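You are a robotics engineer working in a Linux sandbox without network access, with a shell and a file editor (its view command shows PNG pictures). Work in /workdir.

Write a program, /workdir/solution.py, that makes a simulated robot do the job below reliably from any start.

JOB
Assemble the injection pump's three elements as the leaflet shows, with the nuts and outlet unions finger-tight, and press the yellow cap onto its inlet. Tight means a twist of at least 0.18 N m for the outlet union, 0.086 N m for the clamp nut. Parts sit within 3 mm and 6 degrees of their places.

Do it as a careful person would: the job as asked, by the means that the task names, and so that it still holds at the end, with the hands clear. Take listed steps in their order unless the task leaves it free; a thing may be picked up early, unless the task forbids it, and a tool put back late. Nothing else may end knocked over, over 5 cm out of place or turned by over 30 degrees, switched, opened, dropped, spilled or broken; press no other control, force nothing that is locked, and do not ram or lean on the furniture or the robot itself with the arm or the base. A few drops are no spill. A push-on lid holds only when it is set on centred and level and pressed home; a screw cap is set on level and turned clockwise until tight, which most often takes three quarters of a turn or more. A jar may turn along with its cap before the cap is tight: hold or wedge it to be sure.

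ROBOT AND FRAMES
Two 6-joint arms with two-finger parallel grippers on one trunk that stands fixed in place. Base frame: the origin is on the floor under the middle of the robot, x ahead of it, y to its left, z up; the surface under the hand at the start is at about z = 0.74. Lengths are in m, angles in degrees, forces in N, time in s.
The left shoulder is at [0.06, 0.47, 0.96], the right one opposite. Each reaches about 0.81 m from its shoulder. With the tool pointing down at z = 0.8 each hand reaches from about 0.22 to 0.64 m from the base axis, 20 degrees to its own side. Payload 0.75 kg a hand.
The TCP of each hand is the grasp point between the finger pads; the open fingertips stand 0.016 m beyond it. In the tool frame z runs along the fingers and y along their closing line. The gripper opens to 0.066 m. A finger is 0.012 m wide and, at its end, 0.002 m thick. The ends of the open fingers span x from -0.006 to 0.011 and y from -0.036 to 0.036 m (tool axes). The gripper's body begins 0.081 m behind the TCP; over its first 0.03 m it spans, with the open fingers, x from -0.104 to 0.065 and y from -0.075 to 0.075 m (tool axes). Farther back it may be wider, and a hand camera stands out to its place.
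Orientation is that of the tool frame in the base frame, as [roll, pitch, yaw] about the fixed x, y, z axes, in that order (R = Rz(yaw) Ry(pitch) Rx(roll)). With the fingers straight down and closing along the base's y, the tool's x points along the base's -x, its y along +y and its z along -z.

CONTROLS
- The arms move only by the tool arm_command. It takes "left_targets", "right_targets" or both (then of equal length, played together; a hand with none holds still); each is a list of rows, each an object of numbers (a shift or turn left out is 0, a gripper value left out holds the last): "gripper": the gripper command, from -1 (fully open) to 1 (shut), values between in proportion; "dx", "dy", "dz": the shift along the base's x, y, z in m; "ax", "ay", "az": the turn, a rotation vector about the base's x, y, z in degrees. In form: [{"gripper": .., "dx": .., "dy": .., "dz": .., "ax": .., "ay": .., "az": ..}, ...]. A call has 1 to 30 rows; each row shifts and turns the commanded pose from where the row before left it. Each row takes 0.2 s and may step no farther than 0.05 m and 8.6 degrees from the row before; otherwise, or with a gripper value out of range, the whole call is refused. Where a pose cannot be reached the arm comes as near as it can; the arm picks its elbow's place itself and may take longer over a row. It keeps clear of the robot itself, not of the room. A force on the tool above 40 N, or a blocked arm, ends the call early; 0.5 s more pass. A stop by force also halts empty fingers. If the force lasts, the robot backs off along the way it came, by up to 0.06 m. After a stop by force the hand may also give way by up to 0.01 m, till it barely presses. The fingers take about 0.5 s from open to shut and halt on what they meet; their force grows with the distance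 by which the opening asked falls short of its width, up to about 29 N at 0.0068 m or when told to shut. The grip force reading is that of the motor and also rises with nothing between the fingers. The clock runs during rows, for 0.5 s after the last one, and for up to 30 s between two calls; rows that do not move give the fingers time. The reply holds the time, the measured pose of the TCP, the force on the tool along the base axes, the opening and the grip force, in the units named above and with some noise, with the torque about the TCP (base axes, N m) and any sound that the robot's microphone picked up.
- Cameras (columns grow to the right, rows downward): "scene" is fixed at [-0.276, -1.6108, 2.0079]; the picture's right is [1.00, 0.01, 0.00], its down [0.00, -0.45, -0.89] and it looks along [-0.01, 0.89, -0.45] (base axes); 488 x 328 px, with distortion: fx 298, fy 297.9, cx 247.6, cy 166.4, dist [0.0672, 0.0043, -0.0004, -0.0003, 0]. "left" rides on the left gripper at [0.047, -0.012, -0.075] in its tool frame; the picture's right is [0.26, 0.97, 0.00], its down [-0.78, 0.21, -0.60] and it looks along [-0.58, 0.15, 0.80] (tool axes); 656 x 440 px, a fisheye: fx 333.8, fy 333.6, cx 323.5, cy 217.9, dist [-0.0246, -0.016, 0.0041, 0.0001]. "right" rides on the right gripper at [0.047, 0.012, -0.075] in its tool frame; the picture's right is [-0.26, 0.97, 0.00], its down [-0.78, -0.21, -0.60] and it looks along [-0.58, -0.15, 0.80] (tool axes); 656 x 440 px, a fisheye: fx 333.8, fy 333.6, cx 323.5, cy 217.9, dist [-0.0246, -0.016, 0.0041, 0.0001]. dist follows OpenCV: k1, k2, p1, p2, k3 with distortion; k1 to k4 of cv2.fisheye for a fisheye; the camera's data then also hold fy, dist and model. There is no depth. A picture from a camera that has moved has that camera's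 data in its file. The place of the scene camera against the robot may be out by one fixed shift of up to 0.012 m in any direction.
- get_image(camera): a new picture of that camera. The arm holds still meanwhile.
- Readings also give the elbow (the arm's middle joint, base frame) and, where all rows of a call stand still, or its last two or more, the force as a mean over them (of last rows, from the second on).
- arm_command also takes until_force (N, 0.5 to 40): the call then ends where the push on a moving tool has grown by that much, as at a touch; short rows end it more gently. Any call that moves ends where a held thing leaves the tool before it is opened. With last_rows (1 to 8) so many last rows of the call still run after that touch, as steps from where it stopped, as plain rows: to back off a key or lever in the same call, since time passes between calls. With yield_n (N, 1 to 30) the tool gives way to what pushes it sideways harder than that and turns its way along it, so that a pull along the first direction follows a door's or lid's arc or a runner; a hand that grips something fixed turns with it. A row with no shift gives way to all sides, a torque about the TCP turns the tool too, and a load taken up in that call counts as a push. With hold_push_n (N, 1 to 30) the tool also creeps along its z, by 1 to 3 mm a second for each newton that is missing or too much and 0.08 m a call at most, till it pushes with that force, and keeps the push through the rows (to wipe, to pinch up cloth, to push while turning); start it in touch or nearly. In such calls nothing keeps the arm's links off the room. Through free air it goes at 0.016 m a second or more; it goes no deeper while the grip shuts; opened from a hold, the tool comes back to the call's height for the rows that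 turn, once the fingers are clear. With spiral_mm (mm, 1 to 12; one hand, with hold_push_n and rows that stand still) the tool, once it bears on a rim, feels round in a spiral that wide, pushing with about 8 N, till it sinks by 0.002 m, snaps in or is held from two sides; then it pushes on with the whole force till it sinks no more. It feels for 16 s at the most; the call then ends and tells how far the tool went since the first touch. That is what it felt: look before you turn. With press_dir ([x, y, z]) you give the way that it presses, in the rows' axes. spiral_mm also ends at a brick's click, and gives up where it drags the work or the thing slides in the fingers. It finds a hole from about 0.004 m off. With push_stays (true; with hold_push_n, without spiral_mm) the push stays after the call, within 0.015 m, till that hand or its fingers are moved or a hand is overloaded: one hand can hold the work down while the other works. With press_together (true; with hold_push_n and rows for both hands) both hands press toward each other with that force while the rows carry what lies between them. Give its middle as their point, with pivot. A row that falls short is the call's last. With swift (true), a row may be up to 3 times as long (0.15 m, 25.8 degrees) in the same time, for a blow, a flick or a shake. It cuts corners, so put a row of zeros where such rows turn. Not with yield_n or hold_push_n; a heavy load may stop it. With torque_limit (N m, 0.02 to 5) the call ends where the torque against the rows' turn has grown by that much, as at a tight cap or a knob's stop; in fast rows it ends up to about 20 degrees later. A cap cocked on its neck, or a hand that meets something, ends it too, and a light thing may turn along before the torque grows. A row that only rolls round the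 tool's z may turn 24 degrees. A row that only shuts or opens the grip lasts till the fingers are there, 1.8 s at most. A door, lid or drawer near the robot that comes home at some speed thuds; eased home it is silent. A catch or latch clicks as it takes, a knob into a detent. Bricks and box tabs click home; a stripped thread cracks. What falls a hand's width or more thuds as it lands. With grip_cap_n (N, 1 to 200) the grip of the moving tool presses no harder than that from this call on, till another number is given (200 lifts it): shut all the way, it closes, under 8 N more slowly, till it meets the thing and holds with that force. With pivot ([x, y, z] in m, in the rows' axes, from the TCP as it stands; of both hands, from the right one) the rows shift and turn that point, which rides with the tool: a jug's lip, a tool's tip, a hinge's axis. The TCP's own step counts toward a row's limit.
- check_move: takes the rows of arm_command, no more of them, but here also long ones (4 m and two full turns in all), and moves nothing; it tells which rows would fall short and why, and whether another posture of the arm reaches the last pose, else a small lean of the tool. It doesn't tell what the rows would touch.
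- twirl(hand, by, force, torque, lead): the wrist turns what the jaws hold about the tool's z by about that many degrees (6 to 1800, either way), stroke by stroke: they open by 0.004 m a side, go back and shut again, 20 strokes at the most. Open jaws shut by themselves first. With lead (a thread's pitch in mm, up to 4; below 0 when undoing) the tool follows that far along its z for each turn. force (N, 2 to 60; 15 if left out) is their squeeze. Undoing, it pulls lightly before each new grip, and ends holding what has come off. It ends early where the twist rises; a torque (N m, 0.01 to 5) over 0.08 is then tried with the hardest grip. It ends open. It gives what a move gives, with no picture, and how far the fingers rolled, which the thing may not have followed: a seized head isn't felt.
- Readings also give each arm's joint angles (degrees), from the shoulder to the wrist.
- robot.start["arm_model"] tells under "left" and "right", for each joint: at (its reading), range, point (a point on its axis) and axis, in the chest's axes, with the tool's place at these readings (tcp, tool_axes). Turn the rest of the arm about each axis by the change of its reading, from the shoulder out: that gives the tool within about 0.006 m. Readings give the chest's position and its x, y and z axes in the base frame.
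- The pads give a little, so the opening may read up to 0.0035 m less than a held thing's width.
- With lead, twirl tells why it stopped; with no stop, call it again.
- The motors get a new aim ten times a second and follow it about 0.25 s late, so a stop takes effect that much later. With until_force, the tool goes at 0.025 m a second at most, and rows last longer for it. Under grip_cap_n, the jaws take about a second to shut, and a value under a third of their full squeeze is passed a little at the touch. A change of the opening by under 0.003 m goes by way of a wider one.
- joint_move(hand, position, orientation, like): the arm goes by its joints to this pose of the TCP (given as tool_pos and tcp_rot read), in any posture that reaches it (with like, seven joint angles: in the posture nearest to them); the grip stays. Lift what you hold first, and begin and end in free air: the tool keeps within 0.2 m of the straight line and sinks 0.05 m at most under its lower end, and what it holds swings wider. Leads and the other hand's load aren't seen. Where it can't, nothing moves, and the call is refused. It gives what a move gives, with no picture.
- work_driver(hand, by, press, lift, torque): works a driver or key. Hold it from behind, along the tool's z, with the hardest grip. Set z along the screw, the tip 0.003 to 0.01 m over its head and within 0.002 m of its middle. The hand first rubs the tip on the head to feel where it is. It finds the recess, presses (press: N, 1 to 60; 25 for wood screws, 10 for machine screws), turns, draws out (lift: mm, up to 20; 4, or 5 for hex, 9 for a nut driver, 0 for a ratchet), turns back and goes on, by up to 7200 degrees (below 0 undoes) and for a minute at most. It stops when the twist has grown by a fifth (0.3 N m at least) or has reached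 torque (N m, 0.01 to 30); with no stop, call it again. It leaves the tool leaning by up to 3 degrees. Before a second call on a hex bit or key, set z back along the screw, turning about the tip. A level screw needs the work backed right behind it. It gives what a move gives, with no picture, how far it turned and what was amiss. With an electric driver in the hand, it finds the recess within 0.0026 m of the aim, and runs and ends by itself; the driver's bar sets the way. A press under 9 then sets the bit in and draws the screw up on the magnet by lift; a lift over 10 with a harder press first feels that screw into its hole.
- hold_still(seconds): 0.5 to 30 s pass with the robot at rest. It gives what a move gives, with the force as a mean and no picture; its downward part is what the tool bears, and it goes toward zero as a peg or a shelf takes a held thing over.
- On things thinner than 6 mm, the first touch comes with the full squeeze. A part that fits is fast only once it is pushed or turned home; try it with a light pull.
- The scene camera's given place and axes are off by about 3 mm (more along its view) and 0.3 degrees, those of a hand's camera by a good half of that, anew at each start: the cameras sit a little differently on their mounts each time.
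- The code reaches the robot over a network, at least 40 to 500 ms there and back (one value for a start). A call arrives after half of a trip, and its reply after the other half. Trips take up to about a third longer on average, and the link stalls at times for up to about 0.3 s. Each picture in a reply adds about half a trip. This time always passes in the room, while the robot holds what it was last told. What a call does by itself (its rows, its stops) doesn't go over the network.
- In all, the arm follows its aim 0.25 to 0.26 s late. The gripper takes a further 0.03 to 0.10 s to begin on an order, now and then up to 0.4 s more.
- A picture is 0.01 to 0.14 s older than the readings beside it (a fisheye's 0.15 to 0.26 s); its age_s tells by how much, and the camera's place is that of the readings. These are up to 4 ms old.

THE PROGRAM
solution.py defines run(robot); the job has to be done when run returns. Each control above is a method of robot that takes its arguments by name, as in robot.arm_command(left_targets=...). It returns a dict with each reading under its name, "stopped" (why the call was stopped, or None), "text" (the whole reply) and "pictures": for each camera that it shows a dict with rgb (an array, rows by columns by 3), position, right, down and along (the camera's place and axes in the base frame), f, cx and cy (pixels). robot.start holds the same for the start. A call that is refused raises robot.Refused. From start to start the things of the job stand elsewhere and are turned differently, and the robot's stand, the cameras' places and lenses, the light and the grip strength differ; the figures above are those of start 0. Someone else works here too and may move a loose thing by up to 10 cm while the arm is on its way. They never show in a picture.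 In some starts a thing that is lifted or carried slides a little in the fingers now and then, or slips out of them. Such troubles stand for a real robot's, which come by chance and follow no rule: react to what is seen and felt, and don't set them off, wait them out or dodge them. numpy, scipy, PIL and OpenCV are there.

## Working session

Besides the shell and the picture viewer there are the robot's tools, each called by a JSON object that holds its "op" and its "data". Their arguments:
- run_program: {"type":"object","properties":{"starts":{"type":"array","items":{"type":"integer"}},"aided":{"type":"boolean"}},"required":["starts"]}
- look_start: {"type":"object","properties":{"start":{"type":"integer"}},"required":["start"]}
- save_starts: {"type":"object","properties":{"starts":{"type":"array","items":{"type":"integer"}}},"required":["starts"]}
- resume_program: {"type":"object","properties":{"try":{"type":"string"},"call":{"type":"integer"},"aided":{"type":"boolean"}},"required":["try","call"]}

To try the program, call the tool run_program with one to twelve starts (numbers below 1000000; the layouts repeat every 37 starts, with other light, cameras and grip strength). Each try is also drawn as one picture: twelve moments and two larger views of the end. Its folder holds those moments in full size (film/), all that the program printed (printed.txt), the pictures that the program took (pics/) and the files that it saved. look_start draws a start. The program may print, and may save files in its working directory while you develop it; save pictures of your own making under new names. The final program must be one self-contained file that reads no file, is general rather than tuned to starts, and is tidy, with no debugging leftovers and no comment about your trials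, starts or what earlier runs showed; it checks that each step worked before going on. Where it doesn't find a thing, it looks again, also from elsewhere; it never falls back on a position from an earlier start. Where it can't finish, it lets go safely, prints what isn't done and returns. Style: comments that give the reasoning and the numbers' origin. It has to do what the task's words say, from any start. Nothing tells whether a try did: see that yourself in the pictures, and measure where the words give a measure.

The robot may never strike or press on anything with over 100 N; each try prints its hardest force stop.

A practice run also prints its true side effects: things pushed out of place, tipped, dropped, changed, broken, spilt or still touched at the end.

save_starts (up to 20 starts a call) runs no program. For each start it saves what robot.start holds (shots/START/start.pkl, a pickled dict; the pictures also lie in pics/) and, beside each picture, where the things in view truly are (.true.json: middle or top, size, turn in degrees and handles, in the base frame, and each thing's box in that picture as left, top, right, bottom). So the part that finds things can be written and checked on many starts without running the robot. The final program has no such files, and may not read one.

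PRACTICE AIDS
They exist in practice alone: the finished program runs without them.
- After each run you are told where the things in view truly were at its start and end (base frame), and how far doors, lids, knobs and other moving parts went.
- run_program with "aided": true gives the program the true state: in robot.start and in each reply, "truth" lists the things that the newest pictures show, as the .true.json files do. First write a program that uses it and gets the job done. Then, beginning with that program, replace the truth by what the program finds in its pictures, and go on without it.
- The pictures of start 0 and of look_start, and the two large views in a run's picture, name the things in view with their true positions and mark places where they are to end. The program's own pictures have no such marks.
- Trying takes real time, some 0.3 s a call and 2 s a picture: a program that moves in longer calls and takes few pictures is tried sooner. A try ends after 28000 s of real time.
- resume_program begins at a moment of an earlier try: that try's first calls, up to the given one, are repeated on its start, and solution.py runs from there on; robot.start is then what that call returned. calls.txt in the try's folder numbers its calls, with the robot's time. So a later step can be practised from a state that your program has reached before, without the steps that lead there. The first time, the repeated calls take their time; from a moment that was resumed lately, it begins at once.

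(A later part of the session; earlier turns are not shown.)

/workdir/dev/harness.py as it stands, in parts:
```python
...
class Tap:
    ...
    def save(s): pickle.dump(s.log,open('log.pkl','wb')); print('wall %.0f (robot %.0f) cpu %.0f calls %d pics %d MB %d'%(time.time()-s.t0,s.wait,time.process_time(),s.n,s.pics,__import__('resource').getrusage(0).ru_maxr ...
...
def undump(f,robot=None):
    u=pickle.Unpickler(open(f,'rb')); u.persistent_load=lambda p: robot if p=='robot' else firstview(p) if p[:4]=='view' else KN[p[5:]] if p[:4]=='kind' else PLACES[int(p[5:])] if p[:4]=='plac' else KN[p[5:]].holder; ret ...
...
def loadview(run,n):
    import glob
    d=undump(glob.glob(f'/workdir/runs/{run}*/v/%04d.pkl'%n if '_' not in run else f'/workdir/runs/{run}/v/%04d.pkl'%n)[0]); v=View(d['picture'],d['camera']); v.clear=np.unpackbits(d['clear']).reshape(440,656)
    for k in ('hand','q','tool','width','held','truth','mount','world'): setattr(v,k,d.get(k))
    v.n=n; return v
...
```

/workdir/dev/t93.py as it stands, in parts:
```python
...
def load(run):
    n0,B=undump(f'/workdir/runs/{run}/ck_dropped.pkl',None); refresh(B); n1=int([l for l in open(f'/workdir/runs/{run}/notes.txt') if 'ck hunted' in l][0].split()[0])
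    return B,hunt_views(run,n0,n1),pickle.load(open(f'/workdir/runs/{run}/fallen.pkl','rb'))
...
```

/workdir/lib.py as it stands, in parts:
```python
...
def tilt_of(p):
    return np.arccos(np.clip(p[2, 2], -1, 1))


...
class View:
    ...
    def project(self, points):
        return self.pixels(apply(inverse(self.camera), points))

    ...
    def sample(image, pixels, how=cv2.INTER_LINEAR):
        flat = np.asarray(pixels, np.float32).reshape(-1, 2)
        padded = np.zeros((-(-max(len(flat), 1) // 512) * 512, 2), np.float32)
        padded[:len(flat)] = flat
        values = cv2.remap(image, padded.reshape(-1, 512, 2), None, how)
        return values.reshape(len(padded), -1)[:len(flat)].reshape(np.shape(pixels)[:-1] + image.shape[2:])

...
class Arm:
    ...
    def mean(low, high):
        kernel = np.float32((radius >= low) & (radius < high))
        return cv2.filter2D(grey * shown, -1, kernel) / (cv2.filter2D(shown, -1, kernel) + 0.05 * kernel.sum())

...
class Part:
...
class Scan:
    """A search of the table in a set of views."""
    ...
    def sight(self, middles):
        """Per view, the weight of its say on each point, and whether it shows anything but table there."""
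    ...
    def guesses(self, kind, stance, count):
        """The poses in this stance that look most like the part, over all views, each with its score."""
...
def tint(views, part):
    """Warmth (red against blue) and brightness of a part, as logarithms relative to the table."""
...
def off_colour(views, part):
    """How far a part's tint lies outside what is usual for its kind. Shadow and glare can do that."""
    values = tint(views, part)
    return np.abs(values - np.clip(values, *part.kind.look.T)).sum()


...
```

```bash
cd /workdir && cat dev/t93.py dev/collect.py dev/harness.py build.py; cat dev/ed.py
```

```text
# detection of fallen parts in round 046
import sys; sys.path[:0]=['/workdir','/workdir/dev']
from fs import *
import glob
def load(run):
    n0,B=undump(f'/workdir/runs/{run}/ck_dropped.pkl',None); refresh(B); n1=int([l for l in open(f'/workdir/runs/{run}/notes.txt') if 'ck hunted' in l][0].split()[0])
    return B,hunt_views(run,n0,n1),pickle.load(open(f'/workdir/runs/{run}/fallen.pkl','rb'))
def coarse(B,V,F,i,cnt):
    name,p,t,ns=F[i]; K=KN[name]; focus=np.array([0.5,np.sign(p[1])*0.24])
    vs=sorted(V,key=lambda v:np.linalg.norm(v.tool[:2,3]-focus+[0.04,0]))[:cnt]
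    S=Scan(vs,B.pump)
    for q in B.loose: S.claim(q)
    for j,f in enumerate(F):
        if j!=i: S.free&=(np.linalg.norm(S.grid[...,:2]-f[1][:2],axis=-1)>0.022)|(np.linalg.norm(S.grid[...,:2]-p[:2],axis=-1)<0.008)
    C=sorted([(r-B.doubt(q),q) for r,q,_ in S.candidates(K,K.stances,1)],key=lambda c:-c[0])
    good=[(k,r) for k,(r,q) in enumerate(C) if np.linalg.norm(q.middle-p)<0.013]; bad=[r for r,q in C if np.linalg.norm(q.middle-p)>0.02]
    return '%s/%.2f'%('#%d %.2f'%good[0] if good else '-------',bad[0] if bad else 0)
def close(B,run,F,i):
    name,p,t,ns=F[i]; K=KN[name]; vs=[loadview(run,n) for n in ns]
    if not vs: return ''
    S=Scan(vs,B.pump,p[:2]-0.025,p[:2]+0.025)
    C=sorted([(r-B.doubt(q),r,q) for r,q,_ in S.candidates(K,K.stances,1)],key=lambda c:-c[0])
    return ' | '.join('%.2f(%.2f) d%.1f t%.0f'%(r,r0,np.linalg.norm(q.middle-p)*1000,tilt_of(q.pose)/DEG) for r,r0,q in C[:3])
if __name__=='__main__':
  for run in sorted(glob.glob('/workdir/runs/046_*'))[int(sys.argv[1])::2]:
    run=os.path.basename(run); B,V,F=load(run)
    for i,(name,p,t,ns) in enumerate(F):
        print(name[-6:],run[-2:],i,'t%3d'%t['tilt'],*[coarse(B,V,F,i,c) for c in (4,12) if 'c' in sys.argv[2]],' close:',close(B,run,F,i) if 'n' in sys.argv[2] else '',flush=True)
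from harness import *
def collect(robot):
    n=int(os.getcwd().split('start')[-1]); rs=np.random.RandomState(n)
    OUT[0]=open('notes.txt','w'); R=Tap(robot); Tap.job=B=Job(R)
    try:
        B.survey(); checkpoint(B,'survey',R); B.unfound={}
        for k in ([4,12,13]+[5]*(n%2)+[6,9,10]+[7,18][n%2:][:1]):
            place=PLACES[4 if k==5 else k]; parts=[p for p in B.loose if p.kind is place.kind]
            plan=B.plan_fitting([parts[rs.randint(len(parts))]],place)
            if not plan.arm: continue
            try:
                Tap.drop=rs.uniform(0.12,0.5); B.insert(B.fetch(plan),place)
            except Trouble as e: note('T',str(e))
            plan.arm.held=None
        posts=[(hand,tool) for hand in HANDS for tool in B.survey_poses(hand)+B.survey_poses(hand,True)]
        checkpoint(B,'dropped',R); V=[]
        for hand,tool in posts: V+=B.pictures(B.use(hand),[tool])
        checkpoint(B,'hunted',R); T={}
        for v in V:
            for t in v.truth or []: T[tuple(np.round(np.array(t['centre'])/0.004))]=t
        todo=[]
        for t in T.values():
            K=[k for k in KINDS if k.name.split()[-1]==t['name'].split()[-1]]
            p=apply(B.pump,np.array(t['centre'])-TRUE_PUMP)
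            if K and not any(q.kind is K[0] and np.linalg.norm(q.middle-p)<0.007 for q in B.loose) and not any(np.linalg.norm(p-x[1])<0.006 for x in todo): todo.append((K[0].name,p,t))
        out=[]
        for name,p,t in sorted(todo,key=lambda x:x[1][1])[:9]:
            try: vs=B.close_views(p+np.r_[rs.randn(2)*0.003,0]) if p[2]>0.7 else []
            except Trouble as e: note('T',str(e)); vs=[]
            out.append((name,p,t,[v.n for v in vs])); print(name[-6:],(p*1000).round(),t.get('tilt'),len(vs),end='; ')
        pickle.dump(out,open('fallen.pkl','wb'))
    finally: R.save()
import sys; sys.path[:0]=['/workdir','/workdir/dev']
import pickle,time,io,os,json,traceback
import lib
from lib import *
np.set_printoptions(precision=2,suppress=True,linewidth=170)
U6=np.repeat([1000,1/DEG],3)
TRUE_PUMP=np.array([0.565,0.030,0.863])
class Tap:
    """logs every call; pictures go to separate files"""
    cur=None
    def __init__(s,robot,n=0):
        s._r=robot; s.start=robot.start; s.Refused=robot.Refused; s.log=[]; s.t0=time.time(); s.state=robot.start; s.n=n; s.truth={}; s.wait=0; s.pics=0; Tap.cur=s
    def __getattr__(s,name):
        f=getattr(s._r,name)
        def g(**k):
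            t=time.time()
            try: r=f(**k)
            except s.Refused as e: s.n+=1; note('REFUSED',name,str(e)[:200]); raise
            s.n+=1; s.wait+=time.time()-t
            if 'left_tool_pos' in r: s.state=r
            if name=='get_image': s.last=r; s.pics+=1
            if r.get('heard') or r.get('stopped') or any('reach' in a for a in r): note('!!',name,r.get('heard'),r.get('stopped'),[a for a in r if 'reach' in a])
            s.log.append((s.n,name,{a:(b if not a.endswith('targets') else np.array([list(x.values()) for x in b],np.float32)) for a,b in k.items()},{a:b for a,b in r.items() if a not in('pictures','text') or (a=='text' and r.get('stopped'))},time.time()-t)); return r
        return g
    def save(s): pickle.dump(s.log,open('log.pkl','wb')); print('wall %.0f (robot %.0f) cpu %.0f calls %d pics %d MB %d'%(time.time()-s.t0,s.wait,time.process_time(),s.n,s.pics,__import__('resource').getrusage(0).ru_maxrss/1000))
KN={k.name:k for k in KINDS}
def pid(o):
    if isinstance(o,View) and hasattr(o,'n'): return 'view:%s:%d'%(getattr(o,'run',os.path.basename(os.getcwd())),o.n)
    if isinstance(o,Tap): return 'robot'
    if isinstance(o,Kind): return 'kind:'+o.name
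    if isinstance(o,Place): return 'plac:%d'%PLACES.index(o)
class P(pickle.Pickler): persistent_id=staticmethod(pid)
def dump(o,f):
    with open(f,'wb') as h: P(h).dump(o)
def undump(f,robot=None):
    u=pickle.Unpickler(open(f,'rb')); u.persistent_load=lambda p: robot if p=='robot' else firstview(p) if p[:4]=='view' else KN[p[5:]] if p[:4]=='kind' else PLACES[int(p[5:])] if p[:4]=='plac' else KN[p[5:]].holder; return u.load()
def firstview(p):
    _,run,n=p.split(':'); v=loadview(run,int(n)); v.run=run; v.stale=True; return v
def refresh(B):
    for v in B.first_views:
        a=B.arms[v.hand]; v.camera=a.tool_at(v.q,a.errors)@a.mount
def checkpoint(job,name,R): dump((R.n,job),'ck_%s.pkl'%name); note('== ck',name,'call',R.n,'t',R.state.get('t'),'wall',int(time.time()-R.t0))
def resume(robot,name=None):
    """finds the newest checkpoint of this start whose readings match robot.start"""
    import glob
    if not robot.start.get('t'): return Tap(robot),None,None
    st=os.getcwd().split('_')[-1]; best=None
    for f in sorted(glob.glob('/workdir/runs/*_%s/ck_%s.pkl'%(st,name or '*')),key=os.path.getmtime,reverse=True)[:300]:
        R=Tap(robot)
        try: n,job=undump(f,R)
        except Exception as e: continue
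        rep=max((a.reply for a in job.arms.values()),key=lambda r:r['t'])
        d=max(np.abs(np.array(rep[h+'_tool_pos'])-robot.start[h+'_tool_pos']).max() for h in HANDS)*1000+abs(rep['t']-robot.start['t'])/max(10,0.03*rep['t'])
        if best is None or d<best[0]-0.3: best=(d,f,R,n,job)
    if best is None or best[0]>8: raise SystemExit('no checkpoint for t=%s %s'%(robot.start['t'],best and best[:2]))
    d,f,R,n,job=best; R.n=n; Tap.cur=R; print('resumed from',f[14:],'%.1f'%d)
    job.__class__=Job; refresh(job)
    class Z: start=pickle.load(open('/workdir/shots/0/start.pkl','rb'))
    for k,v in Job(Z).__dict__.items(): job.__dict__.setdefault(k,v)
    for a in job.arms.values():
        for k,v in Arm(Z,a.hand).__dict__.items(): a.__dict__.setdefault(k,v)
        a.read(robot.start); a.aim=None; a.trim=np.zeros(6)
    return R,job,os.path.basename(f)[3:-4]
_look=Arm.look
def look(self):
    v=_look(self); R=self.robot
    if isinstance(R,Tap):
        v.n=R.n; v.truth=R.last.get('truth'); J=getattr(Tap,'job',None)
        os.makedirs('v',exist_ok=True); dump(dict(hand=self.hand,picture=v.picture,camera=v.camera,clear=np.packbits(v.clear),q=v.q,tool=self.tool,width=self.width,held=self.held,truth=v.truth,mount=self.mount,
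            world=J and (J.pump,J.loose,list(J.built.values()),J.layout)),'v/%04d.pkl'%R.n)
    return v
Arm.look=look
def loadview(run,n):
    import glob
    d=undump(glob.glob(f'/workdir/runs/{run}*/v/%04d.pkl'%n if '_' not in run else f'/workdir/runs/{run}/v/%04d.pkl'%n)[0]); v=View(d['picture'],d['camera']); v.clear=np.unpackbits(d['clear']).reshape(440,656)
    for k in ('hand','q','tool','width','held','truth','mount','world'): setattr(v,k,d.get(k))
    v.n=n; return v
def viewlist(run):
    import glob
    return sorted(int(os.path.basename(f)[:4]) for f in glob.glob(f'/workdir/runs/{run}*/v/*.pkl' if '_' not in run else f'/workdir/runs/{run}/v/*.pkl'))
def truth(v,name):
    T=v.reply.get('truth') if isinstance(v,Arm) else [t for w in v for t in w.truth or []] if isinstance(v,list) else getattr(v,'truth',None)
    return [(t['centre'],t['yaw'],t.get('tilt'),t['foot_top_z']) for t in (T or []) if name.split()[-1] in t['name'].split()[-1]]
def fmt(x): return ('%.2f'%x if abs(x)>0.07 or x==0 else '%.4f'%x) if isinstance(x,float) else '['+' '.join('%.1f'%y for y in x.round(1)+0)+']' if isinstance(x,np.ndarray) else str(x)
OUT=[None]
def note(*w):
    line='%s '%(Tap.cur.n if Tap.cur else '')+' '.join(map(fmt,w))
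    if OUT[0]: OUT[0].write(line+'\n'); OUT[0].flush()
    else: print(line)
def Truth(v,kind,placed,B):
    """true centre minus that of this pose (mm, pump axes); true yaw, tilt; true foot height over the pump's top"""
    T=truth(v,kind.name)
    if not T: return 'T-'
    q=apply(inverse(B.pump),apply(placed,kind.height/2*UP))+TRUE_PUMP
    t=min(T,key=lambda t:np.linalg.norm(np.array(t[0])-q)); d=(np.array(t[0])-q)*1000
    return 'T%s y%d t%s z%d'%(fmt(d),t[1],t[2],round((t[3][0]-TRUE_PUMP[2])*1000)) if np.linalg.norm(d)<130 else 'T--'
def note_trouble(B):
    note('TROUBLE',traceback.format_exc().strip().split('\n')[-1][:200],[l.split(' in ')[-1] for l in traceback.format_exc().split('\n') if 'File' in l])
    if Tap.cur: checkpoint(B,'trouble%d'%Tap.cur.n,Tap.cur)
    if Tap.quick and 'was found' in traceback.format_exc().strip().split('\n')[-1]: raise RuntimeError('given up')
lib.note=note; lib.U6=U6; lib.Truth=Truth; lib.note_trouble=note_trouble
def full(robot,only=None,drops={},noscrew=(),limit=9e9):
    """the whole job, going on after failures"""
    OUT[0]=open('notes.txt','w'); R,B,name=resume(robot); failed=[]
    try:
        if B is None:
            Tap.job=B=Job(R); B.todo=list(range(len(PLACES))); B.survey(); note('missing',[k.name for k in B.missing()]); checkpoint(B,'survey',R)
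        Tap.job=B
        if not hasattr(B,'todo'): B.todo=list(range(len(B.built),len(PLACES)))
        if name and name.startswith('trouble'): B.clear_hands()
        while B.todo:
            k=B.todo[0]; place=PLACES[k]
            if (only is None or k in only) and not any(f.kind is PLATE and place.kind is NUT or np.allclose(f.pose[:2,3],place.pose[:2,3]) and f.kind is not PLATE and place.kind is not PLATE for f in failed):
                note('-----',place.name); Tap.drop=drops.get(k); Tap.noscrew=k in noscrew
                try: B.mount(place)
                except Exception as e:
                    print('FAILED',place.name,repr(e)[:150]); note('FAILED',traceback.format_exc()); failed.append(place)
                    if not any(p.kind is place.kind for p in B.loose): place.kind.count-=1
                    try: B.clear_hands()
                    except Exception as e: note('FAILED to clear',repr(e))
                    if len(failed)>3: break
                if time.time()-R.t0>limit: break
            B.todo.pop(0); checkpoint(B,'p%02d'%k,R)
        B.retire()
        print('built',len(B.built))
    finally: R.save()
_search=Bench.search
def search(self,*a,**k):
    import fcntl
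    with open('/tmp/search%d.lock'%(os.getpid()%3),'w') as f:
        fcntl.flock(f,fcntl.LOCK_EX); return _search(self,*a,**k)
Bench.search=search

# practice drops, and leaving threads out
Tap.quick=False; Tap.drop=None; Tap.noscrew=False; Tap.armed=False
_insert=Job.insert; _follow=Arm.follow; _fasten=Job.fasten; _settle=Job.settle
def insert(self,plan,place):
    Tap.armed=Tap.drop is not None
    return _insert(self,plan,place)
def follow(self,path):
    if Tap.armed and self.held and len(path)>6 and Tap.drop>1: Tap.drop-=1
    elif Tap.armed and self.held and len(path)>6:
        cut=max(1,int(len(path)*Tap.drop)); Tap.drop=None; Tap.armed=False; held=self.held; aims=self.aims_for(path[:cut+2]); self.held=None
        try: self.play(aims,[0]*(cut-1)+[min(self.width+12*MM,FULL_OPENING)]*(len(aims)-cut+1))
        finally: self.held=held; note('DROP',held.kind.name,apply(self.tool,PAD)/MM)
        raise Trouble('practice drop')
    return _follow(self,path)
def fasten(self,plan,place):
    if Tap.noscrew: self.let_go(plan.arm); return True
    return _fasten(self,plan,place)
def settle(self,plan,place,fast):
    if Tap.noscrew: return self.record(place,Part(place.kind,lifted(place.pose,place.stop)))
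    return _settle(self,plan,place,fast)
Job.insert=insert; Arm.follow=follow; Job.fasten=fasten; Job.settle=settle
import glob,re
text=''.join(open(f).read() for f in sorted(glob.glob('/workdir/src/*.py')))
open('/workdir/lib.py','w').write(text)
text=text.replace('def note(*words):\n    pass\n\n\n','')
text=''.join(l for l in text.splitlines(True) if not re.match(r'\s*note(_trouble)?\(',l))
text=re.sub(r'\n+(# -{20,} )',r'\n\n\n\1',text)
open('/workdir/final.py','w').write(text)
compile(text,'final','exec')
def sub(f,a,b):
    f='/workdir/src/'+f if '/' not in f else f
    s=open(f).read(); assert s.count(a)==1,(f,a,s.count(a)); open(f,'w').write(s.replace(a,b))
```

```bash
cd /workdir && cat dev/fs.py src/22_view.py src/24_fit.py
```

```text
# helpers for search tests on stored hunts
from harness import *
import harness
from dbg import overlay
class Z: start=pickle.load(open('/workdir/shots/0/start.pkl','rb'))
def hunt_views(run,a,b): return [loadview(run,n) for n in viewlist(run) if a<n<=b]
def bench(run,ck):
    n,B=undump(f'/workdir/runs/{run}/ck_{ck}.pkl',None); hasattr(B,'first_views') and refresh(B); return B
def to_base(B,p): return apply(B.pump,np.array(p)-TRUE_PUMP)
def crops(V,spot,count=8,half=60,k=2.5,bodies=()):
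    vs=sorted((v for v in V if v.shows(v.project(spot[None]))[0]),key=lambda v:np.linalg.norm(v.camera[:3,3]-spot))[:count]; ims=[]
    for v in vs:
        c=v.project(spot[None])[0].astype(int); im=cv2.copyMakeBorder(v.rgb,half,half,half,half,cv2.BORDER_CONSTANT)[c[1]:c[1]+2*half,c[0]:c[0]+2*half]
        im=cv2.resize(np.ascontiguousarray(im[:,:,::-1]),None,fx=k,fy=k,interpolation=cv2.INTER_CUBIC)
        for pr,T in bodies:
            for p in (edge_rows(v,pr,T)[1]-c+half+0.5)*k-0.5: cv2.circle(im,tuple(np.rint(p).astype(int)),1,(0,0,255),-1)
        im=np.ascontiguousarray(im[::-1,::-1]); cv2.putText(im,'%d %.0f'%(v.n,1000*np.linalg.norm(v.camera[:3,3]-spot)),(3,14),0,0.5,(0,255,255),1); ims.append(im)
    return ims
def save(ims,cols=4,f='/workdir/pics/m1.png'):
    ims=list(ims)
    while len(ims)%cols: ims.append(ims[0]*0)
    cv2.imwrite(f,np.vstack([np.hstack(ims[i:i+cols]) for i in range(0,len(ims),cols)]))
def truths(V,name):
    T={}
    for v in V:
        for t in v.truth or []:
            if name in t['name']: T[tuple(t['centre'])]=t
    return list(T.values())

# ---------------------------------------------------------------- pictures

class View:
    """A fisheye picture with the camera's pose and the pixels that show the scene."""

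    def __init__(self, picture, camera):
        self.picture, self.camera = picture, camera
        self.rgb = picture['rgb']
        self.focal = np.array([picture['f'], picture['fy']])
        self.centre = np.array([picture['cx'], picture['cy']])
        self.bend = np.r_[picture['dist'][::-1], 1.0]
        self.smooth = cv2.GaussianBlur(np.float32(self.rgb), (0, 0), 0.6)
        self.uncover()

    def uncover(self):
        rows, columns = np.indices(self.rgb.shape[:2])
        # The lens circle darkens the corners from about 335 px off the middle.
        self.clear = (np.hypot(columns - self.centre[0], rows - self.centre[1]) < 335).astype(np.uint8)
        self.clear[:3] = self.clear[-3:] = self.clear[:, :3] = self.clear[:, -3:] = 0

    def pixels(self, local):
        """Pixels of points given in the camera's frame."""
        off = np.hypot(local[..., 0], local[..., 1]) + 1e-12
        angle = np.minimum(np.arctan2(off, local[..., 2]), 1.6)
        return local[..., :2] * (angle * np.polyval(self.bend, angle ** 2) / off)[..., None] * self.focal + self.centre

    def project(self, points):
        return self.pixels(apply(inverse(self.camera), points))

    def rays(self, pixels):
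        flat = (np.asarray(pixels) - self.centre) / self.focal
        off = np.linalg.norm(flat, axis=-1) + 1e-12
        angle = off
        for _ in range(6):
            angle = off / np.polyval(self.bend, angle ** 2)
        local = np.concatenate([flat * (np.sin(angle) / off)[..., None], np.cos(angle)[..., None]], -1)
        return local @ self.camera[:3, :3].T

    def on_level(self, pixels, height):
        rays, eye = self.rays(pixels), self.camera[:3, 3]
        return eye + rays * ((height - eye[2]) / np.minimum(rays[..., 2], -1e-3))[..., None]

    @staticmethod
    def sample(image, pixels, how=cv2.INTER_LINEAR):
        flat = np.asarray(pixels, np.float32).reshape(-1, 2)
        padded = np.zeros((-(-max(len(flat), 1) // 512) * 512, 2), np.float32)
        padded[:len(flat)] = flat
        values = cv2.remap(image, padded.reshape(-1, 512, 2), None, how)
        return values.reshape(len(padded), -1)[:len(flat)].reshape(np.shape(pixels)[:-1] + image.shape[2:])

    def shows(self, pixels):
        return self.sample(self.clear, pixels, cv2.INTER_NEAREST) > 0

    def table_colour(self):
        """The commonest colour where the picture looks down on the table's level."""
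        pixels = np.mgrid[0:self.rgb.shape[1]:12, 0:self.rgb.shape[0]:12].reshape(2, -1).T
        pixels = pixels[self.shows(pixels) & (self.rays(pixels)[:, 2] < -0.45)]
        colours = self.sample(self.smooth, pixels)
        coolness = np.log((colours[:, 2] + 8) / (colours[:, 0] + 8))
        return np.median(colours[coolness >= np.median(coolness)], 0)

    def normals(self, points, tangents):
        pixels = self.project(points)
        along = self.project(points + 0.1 * MM * tangents) - pixels
        along /= np.linalg.norm(along, axis=-1, keepdims=True) + 1e-12
        return pixels, along[..., ::-1] * [1, -1]

    def steps(self, pixels, normals, reach, keep=3):
        """The strongest colour steps across each edge point: offset (px), contrast and brighter side."""
        across = np.arange(-reach - 1.5, reach + 1.6, 0.5)
        spots = (pixels[:, None, None] + across[:, None, None] * normals[:, None, None]
                 + np.array([-1.0, 0.0, 1.0])[:, None] * (normals[:, ::-1] * [1, -1])[:, None, None])
        profile = self.sample(self.smooth, spots, cv2.INTER_CUBIC).mean(2)
        change = profile[:, 2:] - profile[:, :-2]
        size = np.linalg.norm(change, axis=-1) / np.sqrt(3)
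        left, middle, right = size[:, :-2], size[:, 1:-1], size[:, 2:]
        peak = np.where((middle >= left) & (middle > right) & self.shows(spots[:, 2:-2, 1]), middle, 0)
        fine = across[2:-2] + 0.25 * (left - right) / np.minimum(left - 2 * middle + right, -1e-6)
        best = np.argsort(-peak, axis=1)[:, :keep]
        return [np.take_along_axis(a, best, 1) for a in (fine, peak, np.sign(change.sum(-1))[:, 1:-1])]

    def cover(self, points, margin):
        """Blank out the convex body spanned by these points (camera frame), and margin px round it."""
        mix = np.linspace(0, 1, 9)[:, None, None, None]
        chords = (mix * points[:, None] + (1 - mix) * points[None]).reshape(9, -1, 3)
        chords[..., 2] = np.maximum(chords[..., 2], 1 * MM)
        hull = cv2.convexHull(np.round(self.pixels(chords.reshape(-1, 3))).astype(np.int32))
        cv2.fillConvexPoly(self.clear, hull, 0)
        cv2.polylines(self.clear, [hull], True, 0, 2 * margin + 1)


def edge_rows(view, prisms, placed, others=()):
    """Edge points that the view should show: world points, pixels and picture normals."""
    eye = view.camera[:3, 3]
    spacing = 3.0 * np.linalg.norm(eye - placed[:3, 3]) / view.focal[0]
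    points, tangents = visible_edges(prisms, apply(inverse(placed), eye), spacing)
    points, tangents = apply(placed, points), tangents @ placed[:3, :3].T
    pixels, normals = view.normals(points, tangents)
    seen = view.shows(pixels)
    for their_prisms, their_pose in others:
        seen[seen] = ~hidden_by(their_prisms, their_pose, points[seen], eye)
    return points[seen], pixels[seen], normals[seen]


def pixel_rates(view, points, normals, origin):
    """How far each edge point moves across its edge (px) per twist of the body about origin."""
    pixels = view.project(points)
    slope = np.stack([((view.project(points + d) - pixels) * normals).sum(1) for d in np.eye(3) * 1e-5], 1) / 1e-5
    return np.hstack([slope, np.cross(points - origin, slope)])


def firmness(contrast):
    """Trust in a colour step, 0 to 1: grain makes steps of up to about 3 grey levels per pixel."""
    return contrast ** 2 / (contrast ** 2 + 6.0 ** 2)


class Fit:
    """A body's pose refined until its edges lie on colour steps in one or more views."""

    def __init__(self, views, prisms, start, prior, others=(), reaches=(5, 3, 2, 2), centre=None):
        """prior is the information (inverse covariance) of the twist away from centre (or start)."""
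        self.pose, self.match, self.count, self.information = start, 0.0, 0, np.zeros((6, 6))
        centre = start if centre is None else centre
        bleed = 0.0     # bright sides bleed over dark ones by a part of a pixel
        for reach in reaches:
            found = []
            for view in views:
                points, pixels, normals = edge_rows(view, prisms, self.pose, others)
                if len(points):
                    found.append([pixel_rates(view, points, normals, self.pose[:3, 3]),
                                  *view.steps(pixels, normals, reach)])
            if not found:
                return
            rates, offsets, contrast, side = (np.vstack(column) for column in zip(*found))
            trust, away, step = firmness(contrast), gap(self.pose, centre), np.zeros(6)
            for spread in np.geomspace(0.6 * reach, max(0.55, 0.2 * reach), 6):
                misses = offsets + bleed * side - (rates @ step)[:, None]
                weights = trust / (1 + (misses / spread) ** 2) ** 2
                best = np.arange(len(rates)), weights.argmax(1)
                rows = np.c_[rates, -side[best]]
                # Errors along one edge go together, so a point counts for less than its own scatter.
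                normal = rows.T @ (rows * weights[best][:, None]) / 1.0 ** 2
                pull = rows.T @ (weights[best] * offsets[best]) / 1.0 ** 2
                normal[6, 6] += 1 / 0.3 ** 2
                whole = normal.copy()
                whole[:6, :6] += prior
                pull[:6] -= prior @ away
                *step, bleed = np.linalg.solve(whole, pull)
                step = np.array(step)
            self.pose = nudge(self.pose, step)
        self.information = normal[:6, :6] - np.outer(normal[:6, 6], normal[6, :6]) / normal[6, 6]
        self.count = len(rates)
        self.match = float((trust * np.exp(-0.5 * (misses / 0.8) ** 2)).max(1).mean())

    def sure(self, match, count):
        return self.match >= match and self.count >= count


def best_fit(views, prisms, starts, prior, others=(), fit=None):
    """The best of the fits from several starts, given with the likeliest first.

    A fit only finds edges within about 1.5 mm of its start. Right ones match by 0.5 to 0.9, wrong ones
    by 0.2 to 0.5, so a later start has to do clearly better, and a match of 0.68 ends the search."""
    for start in starts:
        if fit and fit.sure(0.68, 40):
            break
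        rival = Fit(views, prisms, start, prior, others, reaches=(6, 4, 3, 2, 2))
        if not fit or rival.sure(fit.match + 0.03, fit.count / 2) or rival.count > 2 * fit.count:
            fit = rival
    return fit


def around(placed, steps):
    """A pose, and then its neighbours these steps away."""
    ways = sorted(itertools.product((0, -1, 1), repeat=len(steps)), key=np.count_nonzero)
    return [pose(way @ steps) @ placed for way in ways]


def firm(shift, tilt, spin=None):
    """Information of a pose known to these standard errors; shift may be one per axis."""
    return np.diag(1 / np.r_[np.ones(3) * shift, tilt, tilt, tilt if spin is None else spin] ** 2)


def about(information, axes, lever):
    """Information given in these axes about a point at lever from a body's origin, restated for Fit."""
    move = np.kron(np.eye(2), axes.T)
    move[:3, 3:] = axes.T @ np.cross(np.eye(3), lever).T
    return move.T @ information @ move
```

```bash
cd /workdir && cat > dev/t94.py <<'EOF'
# why no candidate
from t93 import *
cases=[(57,7),(60,3),(62,5),(63,5),(65,5),(60,6),(61,1),(65,7)]
tiles=[]
for s,i in cases:
    run='046_start%d'%s; n0,B=undump(f'/workdir/runs/{run}/ck_dropped.pkl',None); F=pickle.load(open(f'/workdir/runs/{run}/fallen.pkl','rb'))
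    name,p,t,ns=F[i]; K=KN[name]; vs=[loadview(run,n) for n in ns]
    print(s,i,name,(p*1000).round(),t['tilt'],t['yaw'],len(vs))
    row=[]
    for v in vs:
        c=v.project(p[None])[0]; 
        row.append(cv2.resize(cv2.getRectSubPix(v.picture,(100,100),tuple(map(float,c))),(200,200),interpolation=cv2.INTER_CUBIC))
    while len(row)<3: row.append(np.zeros((200,200,3),np.uint8))
    tiles.append(np.hstack(row))
    if not vs: continue
    S=Scan(vs,B.pump,p[:2]-0.025,p[:2]+0.025)
    w,b=S.sight(p[None]); print('  w',w.ravel(),'busy',b.ravel(),[float(v.sample(S.busy[v],v.project(p[None]))[0]) for v in vs],'free',S.free.mean())
    for st in K.stances:
        for sc,pl in S.guesses(K,st,3):
            q=Part(K,pl); print('   t%d'%(tilt_of(st)/DEG),'%.2f d%.1f off %.2f'%(sc,np.linalg.norm(q.middle-p)*1000,off_colour(vs,q)),tint(vs,q))
from PIL import Image
Image.fromarray(np.vstack([np.hstack(tiles[k:k+2]) for k in range(0,8,2)])).save('/workdir/pics/m1.png')
EOF
cd dev && OMP_NUM_THREADS=1 python3 t94.py
```

```text
57 7 delivery valve [428. 381. 747.] 79 -131.0 3Traceback (most recent call last):
  File "/workdir/dev/t94.py", line 12, in <module>
    row.append(cv2.resize(cv2.getRectSubPix(v.picture,(100,100),tuple(map(float,c))),(200,200),interpolation=cv2.INTER_CUBIC))
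                          ~~~~~~~~~~~~~~~~~^^^^^^^^^^^^^^^^^^^^^^^^^^^^^^^^^^^^^^^^^
cv2.error: OpenCV(4.12.0) :-1: error: (-5:Bad argument) in function 'getRectSubPix'
> Overload resolution failed:
>  - image is not a numpy array, neither a scalar
>  - Expected Ptr<cv::UMat> for argument 'image'
```

```bash
cd /workdir/dev && sed -i 's/getRectSubPix(v.picture/getRectSubPix(v.rgb/' t94.py && OMP_NUM_THREADS=1 python3 t94.py
```

```text
57 7 delivery valve [428. 381. 747.] 79 -131.0 3
  w [2.34 2.33 2.35] busy [1. 1. 1.] [36.0, 35.0, 33.0] free 1.0
   t79 0.08 d5.8 off 0.00 (np.float64(0.08091189712285995), np.float64(-0.2584046423435211))
60 3 delivery valve [423. 239. 747.] 79 40.0 3
  w [2.32 2.33 2.37] busy [1. 1. 1.] [45.0, 42.0, 44.0] free 1.0
   t79 0.09 d1.5 off 0.00 (np.float64(0.23877455573529005), np.float64(0.020368185359984636))
62 5 delivery valve [430. 375. 746.] 79 -140.0 3
  w [2.38 2.36 2.35] busy [1. 1. 1.] [41.0, 40.0, 38.0] free 1.0
   t79 0.10 d3.5 off 0.00 (np.float64(0.21431447938084602), np.float64(0.0001300381263718009))
63 5 delivery valve [421. 305. 748.] 79 -131.0 3
  w [2.57 2.52 2.55] busy [1. 1. 1.] [39.0, 40.0, 39.0] free 1.0
   t79 0.09 d3.2 off 0.00 (np.float64(0.17361895740032196), np.float64(-0.2863461971282959))
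65 5 delivery valve [386. 242. 747.] 89 -95.0 3
  w [2.39 2.45 2.51] busy [1. 1. 1.] [41.0, 37.0, 32.0] free 1.0
   t79 0.12 d2.8 off 0.00 (np.float64(0.20604703691788018), np.float64(-0.10295751690864563))
60 6 valve seat [632. 367. 752.] 180 -75.0 3
  w [2.36 2.32 2.34] busy [1. 1. 1.] [26.0, 29.0, 29.0] free 1.0
   t0 0.08 d5.7 off 0.00 (np.float64(0.2021196410059929), np.float64(0.2286786437034607))
   t102 0.09 d14.4 off 0.74 (np.float64(0.7675070464611053), np.float64(-0.7207926213741302))
   t102 0.09 d14.8 off 0.00 (np.float64(0.13248612359166145), np.float64(-0.3108213096857071))
   t180 0.20 d3.7 off 0.00 (np.float64(0.19414642453193665), np.float64(0.07531644403934479))
61 1 clamp nut [ 721. -334.  749.] 95 -124.0 3
  w [2.45 2.31 2.25] busy [1. 1. 1.] [32.0, 28.0, 21.0] free 1.0
   t104 0.10 d7.6 off 0.00 (np.float64(0.18253418803215027), np.float64(-0.03088773600757122))
65 7 dust cap [528. 403. 749.] 180 170.0 3
  w [2.33 2.39 2.43] busy [1. 1. 1.] [39.0, 27.0, 42.0] free 1.0
   t0 0.42 d2.8 off 0.45 (np.float64(2.2905496954917908), np.float64(-0.3960433155298233))
   t90 0.20 d0.9 off 0.52 (np.float64(2.3763034343719482), np.float64(-0.4735865145921707))
   t180 0.41 d2.8 off 0.45 (np.float64(2.374993234872818), np.float64(-0.4036470651626587))
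```

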